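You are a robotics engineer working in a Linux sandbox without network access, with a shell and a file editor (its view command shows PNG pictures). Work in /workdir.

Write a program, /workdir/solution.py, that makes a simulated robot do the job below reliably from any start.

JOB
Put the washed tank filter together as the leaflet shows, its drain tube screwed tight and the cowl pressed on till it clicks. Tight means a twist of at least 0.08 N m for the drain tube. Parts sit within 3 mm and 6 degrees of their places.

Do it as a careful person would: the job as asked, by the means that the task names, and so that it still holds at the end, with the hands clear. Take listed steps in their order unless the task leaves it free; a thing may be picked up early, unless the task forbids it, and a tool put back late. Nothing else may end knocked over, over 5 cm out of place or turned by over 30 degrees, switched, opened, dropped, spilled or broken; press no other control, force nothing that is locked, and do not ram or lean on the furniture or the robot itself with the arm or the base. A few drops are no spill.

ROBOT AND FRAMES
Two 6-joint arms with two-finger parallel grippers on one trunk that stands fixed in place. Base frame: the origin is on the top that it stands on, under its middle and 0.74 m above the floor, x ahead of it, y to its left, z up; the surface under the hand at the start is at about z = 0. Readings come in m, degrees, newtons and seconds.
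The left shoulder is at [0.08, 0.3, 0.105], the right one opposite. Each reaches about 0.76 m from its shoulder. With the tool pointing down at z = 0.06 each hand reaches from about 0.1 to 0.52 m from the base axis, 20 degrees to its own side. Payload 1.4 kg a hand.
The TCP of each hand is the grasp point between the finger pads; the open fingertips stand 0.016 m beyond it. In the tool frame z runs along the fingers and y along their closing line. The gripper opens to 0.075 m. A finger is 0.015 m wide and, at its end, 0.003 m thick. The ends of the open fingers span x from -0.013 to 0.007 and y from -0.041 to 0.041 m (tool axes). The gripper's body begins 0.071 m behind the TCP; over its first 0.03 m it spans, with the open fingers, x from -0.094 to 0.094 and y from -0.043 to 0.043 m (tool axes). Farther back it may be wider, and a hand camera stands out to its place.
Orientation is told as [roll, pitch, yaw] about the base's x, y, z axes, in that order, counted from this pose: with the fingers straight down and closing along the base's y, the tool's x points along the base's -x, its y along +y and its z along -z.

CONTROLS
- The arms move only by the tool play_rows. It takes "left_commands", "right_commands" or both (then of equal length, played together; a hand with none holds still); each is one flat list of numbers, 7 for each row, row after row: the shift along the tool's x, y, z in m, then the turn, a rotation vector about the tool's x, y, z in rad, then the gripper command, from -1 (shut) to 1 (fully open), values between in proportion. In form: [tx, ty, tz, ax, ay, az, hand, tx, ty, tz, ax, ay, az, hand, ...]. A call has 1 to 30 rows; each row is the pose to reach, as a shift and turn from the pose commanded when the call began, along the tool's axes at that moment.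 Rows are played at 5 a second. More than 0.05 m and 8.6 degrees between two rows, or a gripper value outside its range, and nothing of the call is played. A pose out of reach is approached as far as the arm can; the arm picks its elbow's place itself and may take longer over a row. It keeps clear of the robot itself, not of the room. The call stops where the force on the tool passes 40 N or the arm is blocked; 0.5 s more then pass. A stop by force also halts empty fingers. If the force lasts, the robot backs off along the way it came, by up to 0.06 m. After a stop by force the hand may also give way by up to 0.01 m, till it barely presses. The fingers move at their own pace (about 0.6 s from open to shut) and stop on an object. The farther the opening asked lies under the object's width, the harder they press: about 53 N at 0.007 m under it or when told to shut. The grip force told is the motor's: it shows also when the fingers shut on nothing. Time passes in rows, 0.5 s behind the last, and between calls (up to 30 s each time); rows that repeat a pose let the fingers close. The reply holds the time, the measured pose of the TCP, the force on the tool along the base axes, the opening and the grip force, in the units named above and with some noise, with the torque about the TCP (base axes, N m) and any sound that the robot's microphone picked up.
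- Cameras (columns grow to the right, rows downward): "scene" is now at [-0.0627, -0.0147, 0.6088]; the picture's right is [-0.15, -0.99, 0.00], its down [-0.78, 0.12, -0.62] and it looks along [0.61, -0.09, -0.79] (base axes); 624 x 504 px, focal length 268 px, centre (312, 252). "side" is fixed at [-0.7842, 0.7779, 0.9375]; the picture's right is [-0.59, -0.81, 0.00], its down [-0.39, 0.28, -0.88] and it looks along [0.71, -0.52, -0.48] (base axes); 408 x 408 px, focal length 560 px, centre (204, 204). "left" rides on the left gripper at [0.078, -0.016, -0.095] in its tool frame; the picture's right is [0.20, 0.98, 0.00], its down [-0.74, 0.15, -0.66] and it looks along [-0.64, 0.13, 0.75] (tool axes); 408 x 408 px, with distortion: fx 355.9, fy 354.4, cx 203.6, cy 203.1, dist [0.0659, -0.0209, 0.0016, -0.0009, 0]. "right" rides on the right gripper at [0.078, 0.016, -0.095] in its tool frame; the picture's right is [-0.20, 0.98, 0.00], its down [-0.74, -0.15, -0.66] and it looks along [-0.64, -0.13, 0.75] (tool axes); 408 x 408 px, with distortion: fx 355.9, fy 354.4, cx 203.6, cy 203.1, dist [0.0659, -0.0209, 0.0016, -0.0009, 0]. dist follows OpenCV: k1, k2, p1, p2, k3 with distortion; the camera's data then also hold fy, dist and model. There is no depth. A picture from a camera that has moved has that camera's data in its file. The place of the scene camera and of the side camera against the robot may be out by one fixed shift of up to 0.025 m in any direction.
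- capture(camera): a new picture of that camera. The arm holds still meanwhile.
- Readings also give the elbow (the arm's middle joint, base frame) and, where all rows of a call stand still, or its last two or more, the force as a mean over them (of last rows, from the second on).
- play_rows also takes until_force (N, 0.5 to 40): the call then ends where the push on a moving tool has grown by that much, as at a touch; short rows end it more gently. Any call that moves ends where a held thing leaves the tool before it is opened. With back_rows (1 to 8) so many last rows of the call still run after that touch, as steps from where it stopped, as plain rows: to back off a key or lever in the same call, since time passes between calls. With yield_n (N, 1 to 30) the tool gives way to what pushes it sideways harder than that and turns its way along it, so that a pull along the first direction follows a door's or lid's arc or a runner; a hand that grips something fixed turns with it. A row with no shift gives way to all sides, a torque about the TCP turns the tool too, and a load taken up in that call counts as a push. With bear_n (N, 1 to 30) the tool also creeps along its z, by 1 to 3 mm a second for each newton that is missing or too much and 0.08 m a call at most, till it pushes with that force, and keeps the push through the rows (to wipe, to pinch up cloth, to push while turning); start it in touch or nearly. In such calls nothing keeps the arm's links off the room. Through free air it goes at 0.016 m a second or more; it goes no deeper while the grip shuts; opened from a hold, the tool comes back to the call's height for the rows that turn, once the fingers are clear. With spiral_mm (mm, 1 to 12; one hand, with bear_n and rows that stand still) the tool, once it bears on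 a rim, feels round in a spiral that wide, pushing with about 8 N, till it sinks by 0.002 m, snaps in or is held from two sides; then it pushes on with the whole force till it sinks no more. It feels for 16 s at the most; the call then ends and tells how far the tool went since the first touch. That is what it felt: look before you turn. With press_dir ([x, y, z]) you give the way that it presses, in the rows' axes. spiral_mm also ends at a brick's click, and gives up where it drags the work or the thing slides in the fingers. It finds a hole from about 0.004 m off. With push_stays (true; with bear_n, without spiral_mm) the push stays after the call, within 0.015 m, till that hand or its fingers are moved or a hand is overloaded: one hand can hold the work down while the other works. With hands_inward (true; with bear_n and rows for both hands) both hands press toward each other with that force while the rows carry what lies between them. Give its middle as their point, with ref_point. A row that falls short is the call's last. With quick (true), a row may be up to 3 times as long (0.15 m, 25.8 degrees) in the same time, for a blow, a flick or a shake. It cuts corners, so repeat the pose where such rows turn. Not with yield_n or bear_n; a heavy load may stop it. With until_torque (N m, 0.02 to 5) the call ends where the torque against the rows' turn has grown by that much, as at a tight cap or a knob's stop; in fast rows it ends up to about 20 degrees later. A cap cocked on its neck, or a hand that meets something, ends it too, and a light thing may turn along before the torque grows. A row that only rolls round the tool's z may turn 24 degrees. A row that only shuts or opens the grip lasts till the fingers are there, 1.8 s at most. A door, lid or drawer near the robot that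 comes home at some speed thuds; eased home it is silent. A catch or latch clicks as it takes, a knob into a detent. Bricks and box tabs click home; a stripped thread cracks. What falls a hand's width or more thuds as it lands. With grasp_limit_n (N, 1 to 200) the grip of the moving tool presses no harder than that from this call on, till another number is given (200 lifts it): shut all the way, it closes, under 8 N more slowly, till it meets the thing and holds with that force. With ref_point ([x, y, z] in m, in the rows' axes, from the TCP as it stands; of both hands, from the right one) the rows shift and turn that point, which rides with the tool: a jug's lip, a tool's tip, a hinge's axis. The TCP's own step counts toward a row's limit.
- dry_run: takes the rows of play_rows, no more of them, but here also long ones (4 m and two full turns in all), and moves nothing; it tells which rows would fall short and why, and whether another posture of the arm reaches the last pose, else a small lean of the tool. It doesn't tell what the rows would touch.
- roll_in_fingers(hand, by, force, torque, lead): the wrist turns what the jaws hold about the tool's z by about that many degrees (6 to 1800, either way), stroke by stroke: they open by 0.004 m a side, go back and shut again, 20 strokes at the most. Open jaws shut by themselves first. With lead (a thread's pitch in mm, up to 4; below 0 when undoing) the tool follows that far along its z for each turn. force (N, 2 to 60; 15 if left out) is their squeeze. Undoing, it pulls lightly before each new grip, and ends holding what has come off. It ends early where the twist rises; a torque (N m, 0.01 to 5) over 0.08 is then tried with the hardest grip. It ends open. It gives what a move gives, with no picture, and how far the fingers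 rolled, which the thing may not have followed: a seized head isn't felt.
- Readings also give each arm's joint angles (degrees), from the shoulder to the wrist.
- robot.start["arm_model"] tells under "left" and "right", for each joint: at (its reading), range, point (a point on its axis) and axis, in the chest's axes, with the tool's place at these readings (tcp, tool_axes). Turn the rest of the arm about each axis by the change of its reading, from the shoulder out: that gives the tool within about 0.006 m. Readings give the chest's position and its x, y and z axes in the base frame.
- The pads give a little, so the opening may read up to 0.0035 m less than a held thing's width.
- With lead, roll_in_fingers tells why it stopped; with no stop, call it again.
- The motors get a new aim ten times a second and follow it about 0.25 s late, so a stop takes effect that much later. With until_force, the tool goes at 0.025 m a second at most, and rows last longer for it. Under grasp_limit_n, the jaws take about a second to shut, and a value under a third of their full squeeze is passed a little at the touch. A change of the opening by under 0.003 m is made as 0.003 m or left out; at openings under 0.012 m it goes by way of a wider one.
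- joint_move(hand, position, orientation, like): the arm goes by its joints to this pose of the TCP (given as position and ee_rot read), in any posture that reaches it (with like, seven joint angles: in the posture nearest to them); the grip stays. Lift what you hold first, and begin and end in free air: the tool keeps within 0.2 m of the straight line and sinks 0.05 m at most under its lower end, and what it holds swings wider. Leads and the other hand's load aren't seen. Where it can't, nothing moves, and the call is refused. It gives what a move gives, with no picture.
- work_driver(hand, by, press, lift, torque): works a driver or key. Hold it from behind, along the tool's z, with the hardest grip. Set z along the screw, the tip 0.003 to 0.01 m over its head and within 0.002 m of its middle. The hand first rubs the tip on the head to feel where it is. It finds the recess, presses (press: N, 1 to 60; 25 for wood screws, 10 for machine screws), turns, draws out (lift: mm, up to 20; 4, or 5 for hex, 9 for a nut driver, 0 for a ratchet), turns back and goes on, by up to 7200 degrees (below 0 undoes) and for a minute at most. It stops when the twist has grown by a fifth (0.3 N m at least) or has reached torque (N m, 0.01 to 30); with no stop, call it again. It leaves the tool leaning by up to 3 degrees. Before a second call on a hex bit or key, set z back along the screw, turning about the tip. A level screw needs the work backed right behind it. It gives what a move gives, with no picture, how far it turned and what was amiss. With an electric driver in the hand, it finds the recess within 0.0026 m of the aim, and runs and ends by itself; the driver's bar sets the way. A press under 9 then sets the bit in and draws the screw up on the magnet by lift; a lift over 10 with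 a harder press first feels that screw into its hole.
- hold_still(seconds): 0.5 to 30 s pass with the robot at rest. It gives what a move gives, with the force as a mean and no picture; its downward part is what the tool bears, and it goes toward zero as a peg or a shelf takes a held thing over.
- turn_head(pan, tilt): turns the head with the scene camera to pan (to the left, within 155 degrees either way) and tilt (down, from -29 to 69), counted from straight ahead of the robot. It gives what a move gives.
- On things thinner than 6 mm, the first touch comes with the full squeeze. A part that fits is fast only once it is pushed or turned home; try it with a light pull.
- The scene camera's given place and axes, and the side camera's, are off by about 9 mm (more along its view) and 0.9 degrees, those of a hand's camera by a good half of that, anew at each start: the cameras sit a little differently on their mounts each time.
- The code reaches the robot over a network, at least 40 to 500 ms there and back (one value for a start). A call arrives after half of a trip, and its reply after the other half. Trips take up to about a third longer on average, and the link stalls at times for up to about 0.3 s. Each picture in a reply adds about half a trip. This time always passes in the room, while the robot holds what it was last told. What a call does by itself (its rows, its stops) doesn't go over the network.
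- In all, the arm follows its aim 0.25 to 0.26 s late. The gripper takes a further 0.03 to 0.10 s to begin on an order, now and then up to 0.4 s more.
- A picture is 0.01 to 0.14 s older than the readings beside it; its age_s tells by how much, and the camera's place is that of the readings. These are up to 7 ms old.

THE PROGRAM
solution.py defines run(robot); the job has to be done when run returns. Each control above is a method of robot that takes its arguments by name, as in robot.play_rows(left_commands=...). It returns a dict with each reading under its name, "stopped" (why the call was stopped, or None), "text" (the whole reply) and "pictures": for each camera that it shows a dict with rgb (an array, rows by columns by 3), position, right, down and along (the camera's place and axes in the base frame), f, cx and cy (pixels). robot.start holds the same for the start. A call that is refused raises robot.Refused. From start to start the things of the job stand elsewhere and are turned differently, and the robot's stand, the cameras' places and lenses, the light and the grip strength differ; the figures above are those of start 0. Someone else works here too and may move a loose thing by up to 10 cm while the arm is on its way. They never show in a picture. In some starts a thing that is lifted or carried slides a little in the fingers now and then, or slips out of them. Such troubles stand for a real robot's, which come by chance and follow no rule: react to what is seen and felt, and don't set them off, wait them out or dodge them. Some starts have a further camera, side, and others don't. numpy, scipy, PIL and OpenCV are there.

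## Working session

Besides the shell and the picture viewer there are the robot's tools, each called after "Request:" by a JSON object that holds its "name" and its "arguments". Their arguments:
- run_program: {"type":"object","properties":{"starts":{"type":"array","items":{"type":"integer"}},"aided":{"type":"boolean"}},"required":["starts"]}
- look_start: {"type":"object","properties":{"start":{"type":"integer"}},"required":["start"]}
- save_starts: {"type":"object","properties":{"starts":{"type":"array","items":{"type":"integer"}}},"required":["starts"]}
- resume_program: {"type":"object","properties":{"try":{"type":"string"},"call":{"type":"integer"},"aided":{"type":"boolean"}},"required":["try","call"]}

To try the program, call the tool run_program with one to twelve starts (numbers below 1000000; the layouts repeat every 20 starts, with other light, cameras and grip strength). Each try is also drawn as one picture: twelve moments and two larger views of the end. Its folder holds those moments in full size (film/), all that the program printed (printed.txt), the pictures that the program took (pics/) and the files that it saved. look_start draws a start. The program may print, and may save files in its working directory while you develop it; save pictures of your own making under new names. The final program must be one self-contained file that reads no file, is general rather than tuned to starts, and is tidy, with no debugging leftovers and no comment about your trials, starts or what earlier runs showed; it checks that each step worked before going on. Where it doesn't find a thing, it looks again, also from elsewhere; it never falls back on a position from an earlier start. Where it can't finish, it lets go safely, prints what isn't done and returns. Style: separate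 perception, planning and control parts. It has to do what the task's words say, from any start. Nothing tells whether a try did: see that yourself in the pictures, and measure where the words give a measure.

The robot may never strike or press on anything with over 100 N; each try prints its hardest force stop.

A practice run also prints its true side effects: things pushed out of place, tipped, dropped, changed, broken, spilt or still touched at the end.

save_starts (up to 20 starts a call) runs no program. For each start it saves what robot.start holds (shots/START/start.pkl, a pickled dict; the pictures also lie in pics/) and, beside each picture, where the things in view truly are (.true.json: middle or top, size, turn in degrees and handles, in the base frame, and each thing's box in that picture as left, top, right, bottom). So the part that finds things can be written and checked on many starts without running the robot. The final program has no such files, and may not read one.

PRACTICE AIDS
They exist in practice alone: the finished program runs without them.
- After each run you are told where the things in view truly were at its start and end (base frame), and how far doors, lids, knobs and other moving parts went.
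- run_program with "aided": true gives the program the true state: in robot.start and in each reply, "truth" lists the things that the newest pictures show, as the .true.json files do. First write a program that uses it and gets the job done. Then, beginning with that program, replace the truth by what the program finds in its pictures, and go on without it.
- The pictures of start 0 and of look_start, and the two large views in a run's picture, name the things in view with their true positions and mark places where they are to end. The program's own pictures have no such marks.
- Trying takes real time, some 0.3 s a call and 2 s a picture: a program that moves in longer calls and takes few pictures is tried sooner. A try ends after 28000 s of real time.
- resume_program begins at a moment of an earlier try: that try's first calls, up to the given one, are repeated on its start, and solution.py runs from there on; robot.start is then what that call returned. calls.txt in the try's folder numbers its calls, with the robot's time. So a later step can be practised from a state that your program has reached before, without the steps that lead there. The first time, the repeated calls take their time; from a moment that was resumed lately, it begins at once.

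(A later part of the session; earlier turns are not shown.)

```bash
cd /workdir && cat src/1_geometry.py src/2_models.py
```

```text
"""Puts the tank filter together: seal, mesh filter, crumb basket, drain tube, cowl.

Perception fits edge models of the parts to the pictures and keeps one joint estimate of
where the parts, the cameras and the hands truly are. Planning picks a hand, a grasp and a
clear path. Control moves the soft arms by that estimate. The job strings the steps together
and checks each of them.
"""
import copy
import itertools
import re
from collections import namedtuple

import cv2
import numpy as np
from scipy.spatial.transform import Rotation

MM = 1e-3
DEG = np.pi / 180
HANDS = ("left", "right")
UP = np.array([0.0, 0.0, 1.0])
FINGERS_DOWN = np.diag([-1.0, 1.0, -1.0])
FINGERTIP = 16.6 * MM
FULL_GAP = 75 * MM


class StepFailed(Exception):
    """A step could not be done; the text says why."""


class ThingLost(Exception):
    """A thing can't be found anywhere."""


def other_hand(hand):
    return HANDS[1 - HANDS.index(hand)]


# ======================================================================================
# Geometry
# ======================================================================================

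def turn(rotvec):
    return Rotation.from_rotvec(rotvec).as_matrix()


def turn_of(matrix):
    return Rotation.from_matrix(matrix).as_rotvec()


def about(axis, angle):
    """Rotations about one coordinate axis, for one angle or an array of them."""
    angle = np.asarray(angle, float)
    i, j = (axis + 1) % 3, (axis + 2) % 3
    out = np.zeros(angle.shape + (3, 3))
    out[..., axis, axis] = 1
    out[..., i, i] = out[..., j, j] = np.cos(angle)
    out[..., j, i] = np.sin(angle)
    out[..., i, j] = -np.sin(angle)
    return out


def pose(position=(0, 0, 0), rotation=np.eye(3)):
    position, rotation = np.asarray(position, float), np.asarray(rotation, float)
    out = np.zeros(np.broadcast_shapes(position.shape[:-1], rotation.shape[:-2]) + (4, 4))
    out[..., :3, :3], out[..., :3, 3], out[..., 3, 3] = rotation, position, 1
    return out


def spun(angle):
    return pose(rotation=about(2, angle))


def inverse(frame):
    return np.linalg.inv(frame)


def apply(frame, points):
    points = np.asarray(points, float)
    moved = points @ np.swapaxes(frame[..., :3, :3], -1, -2)
    return moved + (frame[..., None, :3, 3] if points.ndim > 1 else frame[..., :3, 3])


def nudged(frame, change):
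    """A frame shifted, and turned about its own origin, along its parent's axes."""
    return pose(frame[..., :3, 3] + change[..., :3], turn(change[..., 3:]) @ frame[..., :3, :3])


def difference(frame, reference):
    """The change that nudges the reference onto the frame."""
    swing = turn_of(frame[..., :3, :3] @ np.swapaxes(reference[..., :3, :3], -1, -2))
    return np.concatenate([frame[..., :3, 3] - reference[..., :3, 3], swing], -1)


def shifted(frame, shift):
    return pose(frame[..., :3, 3] + shift, frame[..., :3, :3])


def raised(frame, height):
    return shifted(frame, UP * height)


def between(start, end, shares):
    return nudged(start, np.multiply.outer(shares, difference(end, start)))


def unit(vectors):
    return vectors / (np.linalg.norm(vectors, axis=-1, keepdims=True) + 1e-12)


def swing_onto(source, target):
    """The smallest rotation that takes one direction onto another."""
    normal = np.cross(source, target)
    return turn(unit(normal) * np.arctan2(np.linalg.norm(normal), source @ target))


def unspun(frame, like):
    """The frame of a round thing, spun about its own axis to be as near to another frame as can be."""
    return pose(frame[:3, 3], swing_onto(like[:3, 2], frame[:3, 2]) @ like[:3, :3])


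def lean_of(frame):
    return np.arccos(np.clip(frame[2, 2], -1, 1))


def spread(shift, swing, axes=np.eye(3)):
    """The covariance of a frame from its doubts (mm and degrees) along three axes."""
    root = np.kron(np.eye(2), axes) * np.r_[np.ones(3) * shift * MM, np.ones(3) * swing * DEG]
    return root @ root.T


class Kinematics:
    """Closed-form kinematics of one arm; both arms use the right arm's signs for their joints."""

    STIFFNESS = np.array([78, 78, 78, 20, 20, 20])

    def __init__(self, start, hand):
        model, used = start["arm_model"][hand], [0, 1, 3, 4, 5, 6]
        points = np.array(model["point"])[used] + start["chest position"]
        axes = unit(np.array(model["axis"])[used])
        at = np.radians(model["at"])[used]
        frame, rest = np.eye(4), []
        for point, axis, angle in zip(points, axes, np.radians([0, 0, 90, 90, 90, 0]) - at):
            rest.append(apply(frame, point))
            rotation = turn(axis * angle)
            frame = frame @ pose(point - rotation @ point, rotation)
        tcp = apply(frame, np.add(model["tcp"], start["chest position"]))
        wrist = np.array([rest[5][0], rest[5][1], rest[4][2]])
        forearm = rest[3] - rest[2]
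        self.base = np.array([rest[0][0], rest[0][1], rest[1][2]])
        self.offset = rest[1][0] - rest[0][0]
        self.upper = rest[2][2] - rest[1][2]
        self.fore = np.hypot(forearm[0], forearm[2])
        self.crook = np.arctan2(forearm[2], forearm[0])
        self.link = rest[3][2] - wrist[2]
        self.tool = FINGERS_DOWN @ (tcp - wrist)
        self.limits = np.radians(model["range"])[used]
        self.limits[0] = np.sort(self.limits[0] * np.sign(axes[0, 2]))
        self.limits[4] -= np.pi / 2

    def skeleton(self, joints):
        """Shoulder, elbow, forearm end and wrist."""
        joints = np.asarray(joints)
        pitch = np.cumsum(joints[..., 1:4], -1) - [0, self.crook, 0]
        lengths = [self.upper, self.fore, self.link]
        lead = np.zeros(joints.shape[:-1] + (1,))
        out = self.offset + np.concatenate([lead, np.cumsum(np.sin(pitch) * lengths, -1)], -1)
        high = np.concatenate([lead, np.cumsum(np.cos(pitch) * lengths, -1)], -1)
        return self.base + np.stack([out * np.cos(joints[..., :1]), out * np.sin(joints[..., :1]), high], -1)

    def forward(self, joints):
        joints = np.asarray(joints)
        rotation = (about(2, joints[..., 0]) @ about(1, joints[..., 1:4].sum(-1) - np.pi) @ FINGERS_DOWN
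                    @ about(0, joints[..., 4]) @ about(2, joints[..., 5]))
        return pose(self.skeleton(joints)[..., 3, :] + rotation @ self.tool, rotation)

    def solve(self, frames):
        """Joint angles for tool poses, and how far (rad) they stay from the arm's limits."""
        rotation = frames[..., :3, :3]
        wrist = frames[..., :3, 3] - rotation @ self.tool - self.base
        yaw = np.arctan2(wrist[..., 1], wrist[..., 0])
        behind = np.abs(yaw) > 125 * DEG
        yaw = np.where(behind, yaw - np.pi * np.sign(yaw), yaw)
        local = about(2, -yaw) @ rotation
        pitch = np.arctan2(local[..., 0, 2], local[..., 2, 2])
        pitch = np.where(pitch < -np.pi / 6, pitch + 2 * np.pi, pitch)
        side = -np.arcsin(np.clip(local[..., 1, 2], -1, 1))
        roll = np.arctan2(local[..., 1, 0], local[..., 1, 1])
        out = np.hypot(wrist[..., 0], wrist[..., 1]) * np.where(behind, -1, 1)
        out = out - self.offset - self.link * np.sin(pitch)
        high = wrist[..., 2] - self.link * np.cos(pitch)
        cosine = (out ** 2 + high ** 2 - self.upper ** 2 - self.fore ** 2) / (2 * self.upper * self.fore)
        bend = np.arccos(np.clip(cosine, -1, 1))
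        shoulder = np.arctan2(out, high) - np.arctan2(self.fore * np.sin(bend), self.upper + self.fore * np.cos(bend))
        elbow = bend + self.crook
        joints = np.stack([yaw, shoulder, elbow, pitch - shoulder - elbow, side, roll], -1)
        return joints, np.where(np.abs(cosine) < 1, self.margin(joints), -1.0)

    def loaded(self, joints, force):
        """The aims with which the soft arm bears down with this force where it is held at rows of joint angles."""
        tips = self.forward(joints[:, None] + 1e-6 * np.eye(7, 6, -1))[..., 2, :] @ [0, 0, FINGERTIP, 1]
        return joints - force * (tips[:, 1:] - tips[:, :1]) / 1e-6 / self.STIFFNESS

    def margin(self, joints):
        free = np.minimum(joints - self.limits[:, 0], self.limits[:, 1] - joints).min(-1)
        return np.minimum(free, joints[..., 2] - self.crook - 10 * DEG)


# ======================================================================================
# Models of the parts and of the robot's body (sizes in mm)
# ======================================================================================

PLAIN, RED, YELLOW, BLUE, BLACK, GREY, STEEL = range(7)


class Outline(namedtuple("Outline", "points along outward rim tint")):
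    """Points on a model's edges; rim marks those on its silhouette."""

    @classmethod
    def of(cls, points, along, outward, rim, tint):
        count = len(points)
        return cls(points, np.broadcast_to(along, (count, 3)), np.broadcast_to(outward, (count, 3)),
                   np.broadcast_to(rim, count), np.full(count, tint))

    @classmethod
    def joined(cls, outlines):
        return cls(*map(np.concatenate, zip(*outlines)))

    def take(self, which):
        return Outline(*(field[which] for field in self))

    def thinned(self, most):
        return self.take(slice(None, None, len(self.points) // most + 1))


def box_distance(beyond):
    """Signed distance from a box, given how far points lie beyond each pair of its faces."""
    return np.sqrt(sum(np.maximum(b, 0) ** 2 for b in beyond)) + np.minimum(np.maximum.reduce(beyond), 0)


class Turned:
    """A body of revolution: corners (radius, height) counter-clockwise; faint ones leave no clear edge."""

    def __init__(self, corners, tint=PLAIN, faint=(), at=(0, 0, 0)):
        self.corners, self.tint, self.faint, self.at = np.array(corners) * MM, tint, faint, np.array(at) * MM
        self.sides = np.roll(self.corners, -1, 0) - self.corners
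        self.normals = unit(self.sides[:, ::-1] * [1, -1])
        self.drums = [(max(r, r + dr), z, z + dz) for (r, z), (dr, dz) in zip(self.corners, self.sides) if dz > 0]

    def moved_to(self, point):
        twin = copy.copy(self)
        twin.at = point
        return twin

    def skin(self):
        """Points on the outside."""
        ring = about(2, np.arange(12) * 30 * DEG)[:, :, 0]
        return self.at + np.concatenate([ring * r + UP * z for r, low, high in self.drums
                                         for z in np.linspace(low, high, int((high - low) / 0.02) + 2)])

    def distance(self, points):
        points = points - self.at
        radius, height = np.hypot(points[..., 0], points[..., 1]), points[..., 2]
        return np.minimum.reduce([box_distance([radius - r, np.maximum(low - height, height - high)])
                                  for r, low, high in self.drums])

    def hides(self, eye, points):
        """Which points lie behind the body as seen from the eye."""
        rays, eye = points - eye, eye - self.at
        a, b, c = rays[:, 0] ** 2 + rays[:, 1] ** 2, rays[:, :2] @ eye[:2], eye[:2] @ eye[:2]
        hidden = np.zeros(len(rays), bool)
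        for (r, z), (dr, dz) in zip(self.corners, self.sides):
            if dz == 0:
                t = (z - eye[2]) / (rays[:, 2] + 1e-12)
                radius = np.sqrt(np.abs(a * t * t + 2 * b * t + c))
                hidden |= (t > 0) & (t < 0.995) & ((radius - r) * (radius - r - dr) < 0)
                continue
            slope, level = dr / dz * rays[:, 2], r + dr / dz * (eye[2] - z)
            square, half = a - slope ** 2 + 1e-15, b - level * slope
            gap = half ** 2 - square * (c - level ** 2)
            for sign in (-1, 1):
                t = (sign * np.sqrt(np.abs(gap)) - half) / square
                share = (eye[2] + t * rays[:, 2] - z) / dz
                hidden |= (gap > 0) & (t > 0) & (t < 0.995) & (share >= 0) & (share <= 1)
        return hidden

    def outline(self, eye, step):
        eye, pieces = eye - self.at, []
        for i, (r, z) in enumerate(self.corners):
            before, after = self.normals[i - 1], self.normals[i]
            if r > 0 and i not in self.faint:
                spokes = about(2, np.linspace(0, 2 * np.pi, max(12, int(2 * np.pi * r / step)), endpoint=False))
                points = spokes @ [r, 0, z]
                faces = [spokes @ [n[0], 0, n[1]] for n in (before, after)]
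                first, second = (((eye - points) * face).sum(1) > 0 for face in faces)
                convex = before[0] * after[1] > before[1] * after[0]
                ring = Outline.of(points + self.at, spokes[:, :, 1], unit(sum(faces)), first != second, self.tint)
                pieces.append(ring.take(first | second if convex else first & second))
            count = int(np.linalg.norm(self.sides[i]) / step)
            cosine = (after[0] * r - after[1] * (eye[2] - z)) / (after[0] * np.hypot(*eye[:2]) + 1e-12)
            if after[0] > 0.3 and count and abs(cosine) < 1:
                flank = [r, z] + np.outer((np.arange(count) + 0.5) / count, self.sides[i])
                for spoke in about(2, np.arctan2(eye[1], eye[0]) + np.arccos(cosine) * np.array([-1, 1])):
                    plane = spoke[:, ::2].T
                    pieces.append(Outline.of(flank @ plane + self.at, unit(self.sides[i]) @ plane,
                                             after @ plane, True, self.tint))
        return Outline.joined(pieces)


class Slab:
    """A square plate: corners (half width, height) of its edge, from the bottom up."""

    def __init__(self, corners, tint=PLAIN):
        self.corners, self.tint = np.array(corners) * MM, tint
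        self.half, self.top = self.corners.max(0)

    def distance(self, points):
        return box_distance([np.abs(points[..., 0]) - self.half, np.abs(points[..., 1]) - self.half,
                             points[..., 2] - self.top])

    def hides(self, eye, points):
        return np.zeros(len(points), bool)

    def outline(self, eye, step):
        pieces, run = [], np.arange(5 * MM - self.half, self.half - 5 * MM, 1.5 * step)
        for side in about(2, np.arange(4) * 90 * DEG):
            rise = np.arctan2(eye[2] - self.corners[:, 1], eye @ side[:, 0] - self.corners[:, 0])
            half, height = self.corners[rise.argmax()]
            outward = side @ [np.sin(rise.max()), 0, -np.cos(rise.max())]
            pieces.append(Outline.of(side @ [half, 0, height] + np.outer(run, side[:, 1]), side[:, 1],
                                     outward, True, self.tint))
        return Outline.joined(pieces)


class Fingers:
    """The silhouette of the open fingers in their own hand's camera, in the tool frame."""

    CORNERS = np.array([[6.1, 24.4, -52], [5.8, 7.5, -10.9], [5.6, 2.7, 16.8], [5, 0, 16.4],
                        [-5.4, 0, 16.4], [-18.1, 0, 2.35], [-53.7, 2.5, -37]]) * MM
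    OUTWARD = unit(np.array([[1, 1, 0], [1, 1, 0], [1, 0, 1], [0, -1, 1], [-1, -1, 1], [-1, -1, 1]]))

    def __init__(self, gap):
        self.gap = gap

    def hides(self, eye, points):
        return np.zeros(len(points), bool)

    def outline(self, eye, step):
        pieces = []
        for mirror in np.array([[1, 1, 1], [1, -1, 1]]):
            corners = (self.CORNERS + [0, self.gap / 2, 0]) * mirror
            for start, side, outward in zip(corners, np.diff(corners, axis=0), self.OUTWARD * mirror):
                count = int(np.linalg.norm(side) / step) + 1
                points = start + np.outer((np.arange(count) + 0.5) / count, side)
                pieces.append(Outline.of(points, unit(side), outward, True, BLACK))
        return Outline.joined(pieces)


class Thing:
    """A rigid thing made of shapes."""

    def __init__(self, *shapes):
        self.shapes = shapes

    def distance(self, points):
        return np.minimum.reduce([shape.distance(points) for shape in self.shapes])

    def hides(self, eye, points):
        return np.logical_or.reduce([shape.hides(eye, points) for shape in self.shapes])

    def outline(self, eye, step):
        """The edges that the thing does not hide itself."""
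        outline = Outline.joined([shape.outline(eye, step) for shape in self.shapes])
        return outline.take(~self.hides(eye, outline.points + 0.1 * MM * outline.outward))


class Part(Thing):
    """A round loose part; its frame lies in the middle of its bottom face."""

    def __init__(self, shape, lying_slope):
        super().__init__(shape)
        self.radius, self.height = shape.corners.max(0)
        self.skin, self.lying_slope = shape.skin(), lying_slope * DEG


PARTS = {
    "seal": Part(Turned([(17, 0), (29, 0), (29, 10), (17, 10)], RED), 0),
    "basket": Part(Turned([(11, 0), (24.3, 0), (24.3, 41), (29, 41), (29, 51), (22.6, 51), (20.7, 49.4),
                           (20.7, 3), (11, 3)], YELLOW, faint=(0, 2, 7)), 6.5),
    "cowl": Part(Turned([(0, 0), (17, 0), (17, 19.7), (11.1, 26), (0, 26)], BLACK), 0),
    "mesh": Part(Turned([(17, 0), (29, 0), (29, 70), (25.4, 70), (25.4, 3), (17, 3)], STEEL, faint=(0, 4, 5)), 0),
    "tube": Part(Turned([(0, 0), (10, 0), (10, 95), (15, 99.1), (15, 127), (9.8, 127), (9.8, 137.7), (8.5, 138.45),
                         (7.6, 138.45), (0, 138.45)], GREY, faint=(2, 5, 7)), 2.9),
}
BOARD = Slab([(99.5, 0), (99.8, 1.6), (100, 7), (98.5, 8.2)], BLUE)
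HOLDER = Turned([(11.5, 8), (16, 8), (16, 28), (11.5, 28)], faint=(0, 1), at=(58, 62, 0))
PLATE = Slab([(64.5, 0), (65, 1), (65, 9), (64, 10)])
WALL = Turned([(30.7, 10), (36, 10), (36, 28), (32.1, 28), (30.7, 25.5)], faint=(0,))
BOSS = Turned([(10.6, 10), (15.7, 10), (15.7, 28), (11.8, 28), (10.6, 26.3)], YELLOW, faint=(0,))
THINGS = {"board": Thing(BOARD, HOLDER), "sump": Thing(PLATE, WALL, BOSS), **PARTS}

# The heights over the table between which a part's foot can come to rest on the stack: in its place, and on the rim above.
STACK_HEIGHTS = {"seal": (10, 28), "mesh": (20, 28), "basket": (50, 91), "tube": (14, 54), "cowl": (140, 153)}

CAMERA_MOUNTS = {"left": pose([0.078, -0.016, -0.0945], turn([-0.5989, -0.4883, 1.3038])),
                 "right": pose([0.078, 0.016, -0.0945], turn([-0.5147, -0.6318, 1.6902]))}
HEAD_POST = np.array([[0, 0, 0.03], [-0.02, 0, 0.2], [-0.05, 0, 0.4], [-0.07, 0, 0.6]])


def gripper_blocks(hand, gap):
    """The gripper as convex blocks of 8 corners in the tool frame: the fingers', then the body's and the camera's."""
    def block(*sections):
        return [[x, y, z] for z, xs, ys in sections for x in xs for y in ys]

    finger = [(16.6, -5.4, 2.8), (2.4, -18.1, 5.2), (-10.9, -30, 7.5), (-37, -54, 18.2), (-65, -90, 29)]
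    inner, side = gap / 2 / MM, np.sign(CAMERA_MOUNTS[hand][1, 3])
    fingers = [block(*[(z, (far, 6), (sign * inner, sign * (inner + thick))) for z, far, thick in pair])
               for sign in (-1, 1) for pair in zip(finger, finger[1:])]
    body = [block((-64, (-94, 7), (-52, 52)), (-100, (-94, 7), (-52, 52))),
            block((-100, (-76, -12), (-32, 32)), (-150, (-76, -12), (-32, 32))),
            block((-105, (-12, 70), (0, side * 30)), (-125, (-12, 70), (0, side * 30))),
            block((-89, (70, 104), (0, side * 36)), (-123, (70, 104), (0, side * 36)))]
    return np.array(fingers) * MM, np.array(body) * MM


def arm_balls(arm, joints):
    """Middles and radii of balls that cover an arm from its foot to its wrist."""
    bones = arm.skeleton(joints)
    foot = np.broadcast_to(arm.base * [1, 1, 0.3], bones[..., :1, :].shape)
    shares = np.linspace(0, 1, 5, endpoint=False)[:, None]
    links = [bones[..., i, None, :] * (1 - shares) + bones[..., i + 1, None, :] * shares for i in (0, 1)]
    radii = np.r_[55, 55, 45, 42, 42, 45, 55, 45, 40, 40, 40, 45, 45] * MM
    return np.concatenate([foot, *links, bones[..., 2:, :]], -2), radii
```

```bash
cd /workdir && cat src/3_perception.py
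```

```text
# ======================================================================================
# Perception: fitting a model to a picture
# ======================================================================================

def ramp(values, low, high):
    return np.clip((values - low) / (high - low), 0, 1)


def sample(image, pixels):
    """Interpolated image values at an array of pixels with two leading axes; zero outside."""
    return cv2.remap(image, np.ascontiguousarray(pixels, np.float32), None, cv2.INTER_LINEAR)


class Picture:
    """One camera picture with its lens, its colour classes and the directions of its edges."""

    def __init__(self, camera, data):
        self.camera = camera
        axes = Rotation.from_matrix(np.column_stack([data["right"], data["down"], data["along"]]))
        self.told = pose(data["position"], axes.as_matrix())
        self.focal = np.array([data["f"], data.get("fy", data["f"])])
        self.centre = np.array([data["cx"], data["cy"]])
        self.lens = list(data.get("dist", [0] * 5))
        self.rgb = cv2.GaussianBlur(self._balanced(np.asarray(data["rgb"], np.float32)), (0, 0), 0.6)
        self.size = np.array(self.rgb.shape[1::-1])
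        self.tints = self._tints()
        self.grain = self._grain()
        self.free = np.ones(self.rgb.shape[:2], np.float32)

    @staticmethod
    def _balanced(rgb):
        """The picture scaled so that the pale table and paper come out neutral, at 1."""
        pixels = rgb[::4, ::4].reshape(-1, 3)
        pale = pixels[pixels.min(1) >= np.percentile(pixels.min(1), 85)]
        white = np.median(pale, 0)
        return rgb / np.clip(white, max(0.75 * white.max(), 110), None)

    def _tints(self):
        red, green, blue = np.moveaxis(self.rgb, -1, 0)
        light = self.rgb.max(-1)
        scale = light + 0.08
        chroma = light - self.rgb.min(-1)
        cool = (blue - red) / scale
        return {RED: ramp((red - green) / (light + 0.02), 0.25, 0.45) * ramp((green - blue) / scale, 0.25, 0.15),
                YELLOW: ramp((np.minimum(red, green) - blue) / scale, 0.18, 0.36),
                BLUE: ramp(cool, 0.3, 0.55),
                BLACK: ramp(light, 0.5, 0.3) * ramp(chroma, 0.22, 0.12),
                GREY: ramp(chroma / scale, 0.55, 0.35) * ramp(cool, -0.18, 0.02) * ramp(light, 0.9, 0.7),
                STEEL: ramp(cool, -0.4, -0.2)}

    def _grain(self):
        """Per pixel the cosine and sine of twice the edge's normal, shrunk where the edge is weak."""
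        shade = np.sqrt(self.rgb + 0.02)
        dx, dy = (cv2.Scharr(shade, cv2.CV_32F, *order) / 32 for order in ((1, 0), (0, 1)))
        xx, yy, xy = (dx * dx).sum(-1), (dy * dy).sum(-1), (dx * dy).sum(-1)
        return np.dstack([xx - yy, 2 * xy]) / (xx + yy + 0.012 ** 2)[..., None]

    def project(self, points):
        """Pixels of points in the camera's frame; those behind it land far outside."""
        depth = np.maximum(points[..., 2], 1 * MM)
        x, y = points[..., 0] / depth, points[..., 1] / depth
        k1, k2, p1, p2, k3 = self.lens
        square = np.minimum(x * x + y * y, 1.5)
        gain = 1 + square * (k1 + square * (k2 + square * k3))
        bent = [x * gain + p2 * square + np.clip(2 * x * (p1 * y + p2 * x), -0.1, 0.1),
                y * gain + p1 * square + np.clip(2 * y * (p1 * y + p2 * x), -0.1, 0.1)]
        return np.stack(bent, -1) * self.focal + self.centre

    def draw(self, outline, frames):
        """Pixels of an outline at one or many poses, and its outward normals there."""
        pixels = self.project(apply(frames, outline.points))
        along = unit(self.project(apply(frames, outline.points + 0.1 * MM * outline.along)) - pixels)
        normals = along[..., ::-1] * [1, -1]
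        outward = self.project(apply(frames, outline.points + 0.1 * MM * outline.outward)) - pixels
        return pixels, np.where((normals * outward).sum(-1, keepdims=True) < 0, -normals, normals)

    def cover(self, image, points, grow):
        """Blanks the convex hull of points (camera frame) in an image, grown by some pixels."""
        points = points[points[:, 2] > 10 * MM]
        if len(points) > 2:
            hull = cv2.convexHull(np.clip(self.project(points), -5000, 5000).round().astype(np.int32))
            cv2.fillConvexPoly(image, hull, 0)
            cv2.polylines(image, [hull], True, 0, 2 * grow)

    def tint_at(self, outline, pixels, blur=0):
        """For pixels of shape (many, points, 2): how much each has the colour of its outline point."""
        values = np.zeros(pixels.shape[:2], np.float32)
        for tint in set(outline.tint) - {PLAIN}:
            image = cv2.GaussianBlur(self.tints[tint], (0, 0), blur) if blur else self.tints[tint]
            values[:, outline.tint == tint] = sample(image, pixels[:, outline.tint == tint])
        return values

    def agreement(self, pixels, normals, blur=0):
        """How well the picture's edges run across the normals, from -1 to 1."""
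        grain = sample(cv2.GaussianBlur(self.grain, (0, 0), blur) if blur else self.grain, pixels)
        x, y = normals[..., 0], normals[..., 1]
        return grain[..., 0] * (x * x - y * y) + grain[..., 1] * 2 * x * y

    def rate(self, outline, frames, blur, free):
        """A rough score for many poses of an outline, forgiving of errors of about blur pixels."""
        pixels, normals = self.draw(outline, frames)
        probe = normals * (1 + blur)
        inside, outside = (self.tint_at(outline, pixels + side * probe, blur / 2) for side in (-1, 1))
        colour = outline.rim * (inside - 0.7 * outside)
        return (((1 + blur / 2) * self.agreement(pixels, normals, blur) + colour) * sample(free, pixels)).mean(1)

    def edges(self, outline, pixels, normals, reach):
        """The likeliest edge within reach of each pixel: its offset along the normal, and a weight."""
        offsets = np.arange(-reach - 1, reach + 1.1, 0.5)
        line = pixels + offsets[:, None, None] * normals
        beside = normals[:, ::-1] * [1.2, -1.2]
        colours = sum(sample(self.rgb, line + side * beside) for side in (-1, 0, 1)) / 3
        strength = np.linalg.norm(colours[2:] - colours[:-2], axis=-1)
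        tints = np.pad(self.tint_at(outline, line), ((2, 2), (0, 0)), "edge")
        fall = np.clip(tints[:-6] - tints[6:], 0, 1) * outline.rim
        before, middle, after = strength[:-2], strength[1:-1], strength[2:]
        offsets = offsets[2:-2, None]
        merit = ((middle >= before) & (middle > after) & (middle > 0.02)) * np.sqrt(middle) * (0.3 + fall[1:-1])
        merit = merit * np.exp(-0.5 * (offsets / (0.6 * reach)) ** 2)
        best = merit.argmax(0), np.arange(len(pixels))
        exact = offsets + 0.25 * (before - after) / np.minimum(before - 2 * middle + after, -1e-9)
        weight = (merit[best] > 0) * np.minimum(middle[best] / 0.08, 1)
        return np.where(weight > 0, exact[best], 0), weight * np.where(fall[1:-1][best] > 0.3, 1, min(1, 3 / reach) ** 2)


Sighting = namedtuple("Sighting", "frame root pull quality count surprise")


class Matcher:
    """Fits one thing to one picture; all frames are in the camera's frame, others may hide the thing."""

    FEWEST_POINTS = 14
    DRAWS = np.random.default_rng(0).standard_normal((2000, 6)) * 1.4

    def __init__(self, picture, thing, others, free):
        self.picture, self.thing, self.others, self.free = picture, thing, others, free

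    def outline(self, frame, others=()):
        eye = inverse(frame)[:3, 3]
        spacing = (4 if self.picture.camera in HANDS else 2) * np.linalg.norm(eye) / self.picture.focal[0]
        outline = self.thing.outline(eye, spacing)
        for other, place in others:
            inside = inverse(place)
            points = apply(inside @ frame, outline.points + 0.1 * MM * outline.outward)
            outline = outline.take(~other.hides(inside[:3, 3], points))
        return outline

    def in_view(self, outline, frame):
        pixels = self.picture.project(apply(frame, outline.points))
        framed = ((pixels > 4) & (pixels < self.picture.size - 5)).all(1)
        return outline.take(framed & (sample(self.free, pixels[None])[0] > 0.99) if framed.any() else framed)

    def slopes(self, outline, frame, normals):
        """How far each outline point moves along its normal (pixels) as the frame is nudged."""
        points = apply(frame, outline.points)
        moved = self.picture.project(points + 1e-6 * np.eye(3)[:, None]) - self.picture.project(points)
        push = (moved * normals).sum(-1).T / 1e-6
        return np.c_[push, np.cross(points - frame[:3, 3], push)]

    def refine(self, frame, expected, cov, reach):
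        """Pulls the outline onto the nearest edges. The seventh unknown is how much silhouettes bloom."""
        prior = np.pad(np.linalg.inv(cov), (0, 1))
        prior[6, 6] = 0.3 ** -2
        reaches = [r for r in (24, 16, 10, 7, 4.5) if r <= reach] + [3, 2.5, 2, 2]
        for count, reach in enumerate(reaches):
            if count % 3 == 0:
                outline = self.in_view(self.outline(frame, self.others), frame)
                if len(outline.points) < self.FEWEST_POINTS:
                    return None
            pixels, normals = self.picture.draw(outline, frame)
            offsets, weights = self.picture.edges(outline, pixels, normals, reach)
            slopes = np.c_[self.slopes(outline, frame, normals), outline.rim]
            weights = weights / (reach / 4) ** 2 / max(2, len(offsets) / 60)
            drawn_back = prior @ np.r_[difference(expected, frame), 0]
            step = np.zeros(7)
            for width in (reach / 2, reach / 3, reach / 4):
                weighted = slopes.T * weights / (1 + ((offsets - slopes @ step) / width) ** 2) ** 2
                step = np.linalg.solve(weighted @ slopes + prior, weighted @ offsets + drawn_back)
            fitted, frame = frame, nudged(frame, step[:6])
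        root, pull = self._evidence(weighted @ slopes + np.diag([0] * 6 + [prior[6, 6]]), weighted @ offsets)
        change = difference(frame, expected)
        return Sighting(frame, root, pull - root @ difference(frame, fitted), self.quality(outline, frame),
                        len(offsets), change @ prior[:6, :6] @ change)

    @staticmethod
    def _evidence(information, gradient):
        """The fit as six unit-noise equations root @ change = pull, none surer than the models are true."""
        share = information[:6, 6] / information[6, 6]
        gradient = gradient[:6] - share * gradient[6]
        information = information[:6, :6] - np.outer(share, information[6, :6])
        floor = np.r_[0.12 * MM, 0.12 * MM, 0.3 * MM, np.full(3, 0.15 * DEG)]
        values, vectors = np.linalg.eigh(information * np.outer(floor, floor))
        values = np.maximum(values, 1e-9)
        root = (vectors * np.sqrt(values / (1 + values))).T / floor
        return root, vectors.T @ (gradient * floor) / np.sqrt(values * (1 + values))

    def quality(self, outline, frame):
        """Near 1 where the picture has an edge right on all the outline and the right colour inside it."""
        pixels, normals = self.picture.draw(outline, frame[None])
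        offsets, weights = self.picture.edges(outline, pixels[0], normals[0], 2)
        hits = np.maximum(self.picture.agreement(pixels, normals)[0], 0) * (weights > 0) / (1 + (offsets / 1.0) ** 4)
        tinted = outline.rim & (outline.tint != PLAIN)
        wrong = 1 - self.picture.tint_at(outline, pixels - 2 * normals)[0, tinted]
        return np.average(hits, weights=0.5 + outline.rim) * ramp(wrong.sum() / (outline.rim.sum() + 10), 0.9, 0.4)

    def track(self, expected, cov):
        """The best fit near an expected pose, or None where too little of the thing is in view."""
        cov = cov + spread(0.1, 0.05)
        outline = self.outline(expected, self.others)
        shown = self.in_view(outline, expected)
        if len(shown.points) < self.FEWEST_POINTS:
            return None
        slopes = self.slopes(shown, expected, self.picture.draw(shown, expected)[1])
        doubt = np.sqrt(((slopes @ cov) * slopes).sum(1).mean())
        if len(shown.points) < min(10 * doubt, 50):
            return None
        starts, reach = [expected], 3
        if doubt > 1:
            blur = np.clip(doubt / 6, 1, 4)
            draws = self.DRAWS[:int(100 * min(doubt, 20))]
            frames = nudged(expected, draws @ np.linalg.cholesky(cov).T)
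            scores = self.picture.rate(outline.thinned(150), frames, blur, self.free)
            starts, reach = self.leaders(frames, scores * (1 - 0.004 * (draws ** 2).sum(1)), 3), min(2 * doubt, 5 * blur)
        return max(filter(None, (self.refine(start, expected, cov, reach) for start in starts)), key=self.merit, default=None)

    def reach(self, frame, spacing):
        """How many pixels a fit may have to go from a pose on a grid of this spacing."""
        return max(4, 2 * spacing * self.picture.focal[0] / frame[2, 3])

    def search(self, frames, spacing):
        """The likeliest few of many poses that lie about spacing apart."""
        pixels = self.picture.project(frames[:, :3, 3])
        frames = frames[((pixels > -20) & (pixels < self.picture.size + 20)).all(1)]
        if not len(frames):
            return []
        eyes = -np.einsum("nji,nj->ni", frames[:, :3, :3], frames[:, :3, 3])
        if isinstance(self.thing, Part):
            spin = about(2, np.arctan2(eyes[:, 1], eyes[:, 0]))
            frames, eyes = frames @ pose(rotation=spin), np.einsum("nji,nj->ni", spin, eyes)
        blur = self.reach(np.median(frames, 0), spacing) / 4
        aspects, scores = np.round(unit(eyes) * 4) @ [1, 10, 100], np.zeros(len(frames))
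        for aspect in np.unique(aspects):
            alike = np.flatnonzero(aspects == aspect)
            outline = self.outline(frames[alike[len(alike) // 2]])
            for most, share in ((16, 0.1), (90, 1)):
                for batch in np.array_split(alike, len(alike) // 5000 + 1):
                    scores[batch] = self.picture.rate(outline.thinned(most), frames[batch], blur, self.free)
                alike = alike[np.argsort(-scores[alike])]
                scores[alike[int(share * len(alike)) + 1:]] = -1
                alike = alike[:int(share * len(alike)) + 1]
        return self.leaders(frames, scores, 5)

    def leaders(self, frames, scores, count):
        """The best scoring poses that differ from each other in the picture."""
        frames, chosen = frames[np.argsort(-scores)[:300]], []
        marks = self.picture.project(apply(frames, [[0, 0, 0], [0, 0, 0.04]]))
        while len(frames) and len(chosen) < count:
            chosen.append(frames[0])
            apart = np.abs(marks - marks[0]).max((1, 2)) > 4
            frames, marks = frames[apart], marks[apart]
        return chosen

    @staticmethod
    def merit(sighting):
        return sighting.quality * sighting.count ** 0.25 * (1 - 0.004 * sighting.surprise)


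# ======================================================================================
< truncated lines 271-366 >
...ht, backlash and play."""
        bones = self.arms[hand].skeleton(joints)
        levers = (bones[3, :2] - bones[:3, :2]) @ [np.cos(joints[0]), np.sin(joints[0])] - [0.25, 0.2, 0.02]
        error = self.filter.get((hand, "offset"), states) + self.filter.get((hand, "play"), states)
        error[..., 1:4] += self.filter.get((hand, "sag"), states) * levers
        error[..., :1] -= self.filter.get((hand, "backlash"), states) * slack
        return error

    def true_joints(self, hand, states=None):
        return self.joints[hand] + self.joint_error(hand, self.joints[hand], self.slack[hand], states)

    def solve(self, hand, frames):
        """True joint angles for tool poses, and how far (rad) their readings stay from the arm's limits."""
        joints, margin = self.arms[hand].solve(frames)
        readings = joints - self.filter.get((hand, "offset"))
        return joints, np.where(margin > -1, self.arms[hand].margin(readings), -1.0)

    def tool(self, hand, states=None):
        return self.arms[hand].forward(self.true_joints(hand, states))

    def camera(self, picture, states=None):
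        if picture.camera not in HANDS:
            return nudged(picture.told, self.filter.get("scene", states))
        mount = nudged(CAMERA_MOUNTS[picture.camera], self.filter.get((picture.camera, "mount"), states))
        return self.tool(picture.camera, states) @ mount

    def local(self, name, states=None):
        """A thing's frame in that of its carrier."""
        return nudged(self.anchors[name], self.filter.get(name, states))

    def _carrier_frame(self, carrier, states):
        if carrier is None:
            return np.eye(4)
        return self.tool(carrier, states) if carrier in HANDS else self.frame(carrier, states)

    def frame(self, name, states=None):
        return self._carrier_frame(self.carriers[name], states) @ self.local(name, states)

    def middle(self, name):
        return apply(self.frame(name), UP * (PARTS[name].height / 2 if name in PARTS else 20 * MM))

    def knows(self, name):
        return name in self.carriers

    def holder(self, name):
        return self.carriers[name] if self.carriers.get(name) in HANDS else None

    def carried(self, carrier):
        return [name for name in self.carriers if self.carriers[name] == carrier]

    def stack(self):
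        return ["sump", *self.carried("sump")]

    def place(self, name, frame, cov, carrier=None):
        self.anchors[name], self.carriers[name] = inverse(self._carrier_frame(carrier, None)) @ frame, carrier
        self.filter.put(name, np.zeros(6), cov)

    def forget(self, name):
        if self.knows(name):
            self.last_seen[name] = self.middle(name)
            del self.carriers[name]

    def hand_over(self, name, carrier):
        def frame_of(states):
            return inverse(self._carrier_frame(carrier, states)) @ self.frame(name, states)

        self.anchors[name], slope = self.filter.linearise(frame_of)
        self.filter.rewrite(name, np.zeros(6), slope)
        self.carriers[name] = carrier

    def displace(self, name, shift):
        """Takes a thing to have slid on its carrier by a shift along the base's axes."""
        self.anchors[name] = shifted(self.anchors[name], shift @ self._carrier_frame(self.carriers[name], None)[:3, :3])

    def loosen(self, name, shift, swing):
        """Allows for a thing having moved by some mm and degrees along its carrier's axes, a held one about the pads."""
        lever = np.eye(6)
        if self.holder(name):
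            lever[:3, 3:] = np.cross(np.eye(3), self.local(name)[:3, 3] - [0, 0, 10 * MM]).T
        self.filter.loosen(name, lever @ spread(shift, swing) @ lever.T)

    def jolt(self, name, slide, tip=0):
        """Allows for a thing having slid by some mm where it is; in the fingers it may also have tipped by some degrees."""
        if self.holder(name):
            self.loosen(name, [slide, 0.2 + slide / 8, slide], [0.4 + tip / 6, tip, 0.4 + tip / 6])
        else:
            self.filter.loosen(name, resting_doubt(name, self.frame(name), slide, self.carriers[name] and "stacked"))

    def jolt_under_stack(self):
        """Allows for the sump lying a little beside the parts that are stacked on it."""
        riders = self.carried("sump")
        for rider in riders:
            self.hand_over(rider, None)
        self.loosen("sump", [2, 2, 0], [0, 0, 2])
        for rider in riders:
            self.hand_over(rider, "sump")

    def shake(self, hand, times=1):
        """Allows for the play in an arm's joints having been taken up by a contact."""
        self.filter.loosen((hand, "play"), np.diag((times * self.PLAY) ** 2))

    def support(self, points):
        """The height of the table, the board or the sump's plate under points."""
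        heights = np.zeros(points.shape[:-1])
        for name, slab, top in (("board", BOARD, 8 * MM), ("sump", PLATE, PLATE.top)):
            if self.knows(name):
                heights[np.abs(apply(inverse(self.frame(name)), points)[..., :2]).max(-1) < slab.half] = top
        return heights


def stance_of(frame):
    return "upright" if frame[2, 2] > 0.7 else "inverted" if frame[2, 2] < -0.7 else "lying"


def resting_body(name, stance):
    """A part's frame when it rests with its middle over the origin."""
    part = PARTS[name]
    tipped = about(1, {"upright": 0, "inverted": np.pi, "lying": np.pi / 2 - part.lying_slope}[stance])
    return pose([-tipped[0, 2] * part.height / 2, 0, -(part.skin @ tipped[2]).min()], tipped)


def grid(middle, span, spacing):
    axes = [np.arange(at - span, at + span, spacing) for at in middle[:2]]
    return np.stack(np.meshgrid(*axes, [0.0]), -1).reshape(-1, 3)


def resting_poses(world, name, stance, spots, spacing):
    """The poses in which a thing may rest on some spots.

    It is 'upright', 'lying' or 'inverted' on the table, 'stacked' on the sump's axis or 'perched' on the stack's rim.
    """
    if name not in PARTS:
        return pose(spots[:, None], about(2, np.arange(-45, 45, 5) * DEG)).reshape(-1, 4, 4)
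    if stance in ("stacked", "perched"):
        (low, high), axis = STACK_HEIGHTS[name], world.frame("sump")[:3, 3]
        spots = spots[np.linalg.norm(spots - axis, axis=1) < 25 * MM]
        if stance == "perched" or not len(spots):
            return pose(spots + high * MM * UP)
        return pose(axis + np.outer(np.arange(low, high, 2) * MM, UP))
    headings = np.arange(0, 2 * np.pi, 2.5 * spacing / PARTS[name].height) if stance == "lying" else [0.0]
    spots = spots + np.outer(world.support(spots), UP)
    return (pose(spots[:, None], about(2, headings)) @ resting_body(name, stance)).reshape(-1, 4, 4)


def resting_doubt(name, frame, sideways, stance=None):
    """How well a resting thing's pose is known when its place is known to some mm. A perched one may lean any way."""
    if name not in PARTS:
        return spread([sideways, sideways, 0.2], [0.1, 0.1, 4])
    if stance == "stacked":
        return spread([1.5, 1.5, 3], 1.5)
    if stance == "perched":
        return spread([sideways, sideways, 5], 8)
    if stance_of(frame) == "lying":
        return spread([sideways, sideways, 3], [2.5, 2.5, 6])
    lean = 1.5 if name == "tube" and frame[2, 3] > 12 * MM else 0.4
    return spread([sideways, sideways, 0.3], [lean, lean, 0.1])


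class Eyes:
    """Reads pictures into the world's estimate. A fit's quality tells whether a thing is there."""

    GONE, GOOD, FAIR, SURE = 0.25, 0.4, 0.5, 0.8

    def __init__(self, world):
        self.world = world

    def open(self, camera, data):
        """A picture in which what the robot itself covers is marked."""
        picture, world = Picture(camera, data), self.world
        to_camera = inverse(world.camera(picture))
        for hand in HANDS:
            for block in np.concatenate(gripper_blocks(hand, world.gaps[hand]))[:9 if hand == camera else None]:
                picture.cover(picture.free, apply(to_camera @ world.tool(hand), block), 3)
            middles, radii = arm_balls(world.arms[hand], world.true_joints(hand))
            ring = about(2, np.arange(8) * 45 * DEG)[:, :, 0]
            balls = apply(to_camera, middles)[:, None] + 0.8 * radii[:, None, None] * ring
            for pair in zip(balls, balls[1:]) if hand != camera else ():
                picture.cover(picture.free, np.concatenate(pair), 1)
        return picture

    def calibrate(self, hand, data):
        """Learns from the open fingers' silhouette where the camera sits on its hand."""
        picture, world = Picture(hand, data), self.world
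        picture.free[int(0.85 * picture.size[1]):] = 0

        def frame_of(states):
            return inverse(world.camera(picture, states)) @ world.tool(hand, states)

        matcher = Matcher(picture, Thing(Fingers(world.gaps[hand])), [], picture.free)
        self._accept(frame_of, matcher.track(*world.filter.predict(frame_of)))

    def _accept(self, frame_of, sighting):
        good = sighting is not None and sighting.quality > self.GOOD and sighting.surprise < 60
        if good:
            self.world.filter.absorb(frame_of, sighting)
        return good

    def _matcher(self, picture, name, free, riders=()):
        """A matcher for a thing, taken as one with the parts named as its riders."""
        world, to_camera = self.world, inverse(self.world.camera(picture))
        others = [(THINGS[other], to_camera @ world.frame(other)) for other in world.carriers.keys() - {name, *riders}]
        shapes = [PARTS[rider].shapes[0].moved_to(world.local(rider)[:3, 3]) for rider in riders]
        return Matcher(picture, Thing(*THINGS[name].shapes, *shapes) if riders else THINGS[name], others, free)

    def _frame_of(self, picture, name):
        return lambda states: inverse(self.world.camera(picture, states)) @ self.world.frame(name, states)

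    def follow(self, picture):
        """Tracks all things and gives their qualities; those that the picture can't judge are left out."""
        def plainness(name):
            matcher, frame = self._matcher(picture, name, picture.free), self._frame_of(picture, name)(None)
            shown = matcher.in_view(matcher.outline(frame, matcher.others), frame)
            return len(shown.points) + 3 * np.isin(shown.tint, (RED, YELLOW, BLUE)).sum()

        names = [name for name in self.world.carriers if picture.camera in HANDS or not self.world.holder(name)]
        qualities = {}
        for name in sorted(names, key=plainness, reverse=True):
            seen = {other for other, quality in qualities.items() if quality > self.GOOD and not self.world.holder(other)}
            quality = self._track(picture, name, seen)
            if quality is not None:
                qualities[name] = quality
        return qualities

    def _track(self, picture, name, seen):
        """Fits the thing where expected, and also as if it or the arm had been jolted, given what is seen already."""
        world, frame_of = self.world, self._frame_of(picture, name)
        matcher = self._matcher(picture, name, picture.free)
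        sighting = matcher.track(*world.filter.predict(frame_of))
        quality, calm = sighting.quality if sighting else 0, world.filter.cov.copy()
        base = "sump" if name in world.stack() else name
        pinned = base == "sump" and seen.intersection(world.stack())
        for slide, tip, enough in ((5, 8, self.SURE), (12, 1, self.FAIR if world.holder(name) else 0)):
            if quality >= enough:
                break
            kept, world.filter.cov = world.filter.cov, calm.copy()
            if name != "sump":
                world.jolt(name, slide, tip)
            if base == "sump" and quality < self.GOOD and not pinned:
                world.jolt("sump", slide)
            elif name == "sump" and quality < self.GOOD:
                world.jolt_under_stack()
            if picture.camera in HANDS and not seen and not world.holder(name):
                world.shake(picture.camera, 4)
            wider = matcher.track(*world.filter.predict(frame_of))
            if wider and wider.count > 40 and wider.quality > max(self.GOOD, quality + (0.2 if name == "sump" else 0.1)):
                sighting, quality = wider, wider.quality
                if wider.surprise > 12 and not (pinned or world.holder(name)):
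                    world.jolt(base, 50)
            else:
                world.filter.cov = kept
        if self._accept(frame_of, sighting):
            return sighting.quality
        return min(quality, self.GOOD) if sighting and sighting.count > 50 else None

    def find(self, picture, name, stances, middle, span, least=GOOD):
        """Searches a square of the table for a thing, whatever was believed of it before. Gives the quality, or 0."""
        world = self.world
        camera, doubt = world.filter.predict(lambda states: world.camera(picture, states))
        to_camera, free = inverse(camera), picture.free.copy()
        spacing = 4 * MM if name in PARTS else 6 * MM
        spots = grid(middle, span, spacing)
        pixels = picture.project(apply(to_camera, spots))
        spots = spots[((pixels > -picture.size / 4) & (pixels < 1.25 * picture.size)).all(1)]
        neighbours = {other: world.frame(other) for other in world.carried(None) if other in PARTS and other != name}
        for other, frame in neighbours.items():
            picture.cover(free, apply(to_camera @ frame, PARTS[other].skin), 1)
        matcher, swing = self._matcher(picture, name, free, world.carried(name)), np.kron(np.eye(2), to_camera[:3, :3])
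        vague = spread(1, 0.3) if world.knows("board") else doubt
        fits = []
        for stance, patch in itertools.product(stances, np.array_split(spots, len(spots) // 5000 + 1)):
            frames = resting_poses(world, name, stance, patch, spacing)
            for other, frame in neighbours.items() if name in PARTS and stance == "upright" else ():
                frames = frames[PARTS[other].distance(apply(inverse(frame), frames[:, :3, 3])) > PARTS[name].radius - 6 * MM]
            for start in matcher.search(to_camera @ frames, spacing):
                rest = camera @ start
                for manner in {stance, "perched"} & {*stances}:
                    cov = resting_doubt(name, rest, 6, manner) + vague
                    sighting = matcher.refine(start, start, swing @ cov @ swing.T, matcher.reach(start, spacing))
                    if sighting and sighting.quality > least:
                        fits.append((Matcher.merit(sighting) * (0.85 if manner == "perched" else 1), sighting, rest, manner))
        if not fits:
            return 0
        _, sighting, rest, manner = max(fits, key=lambda fit: fit[0])
        world.place(name, rest, resting_doubt(name, rest, 40, manner), "sump" if manner == "stacked" else None)
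        world.filter.absorb(self._frame_of(picture, name), sighting)
        return sighting.quality
```

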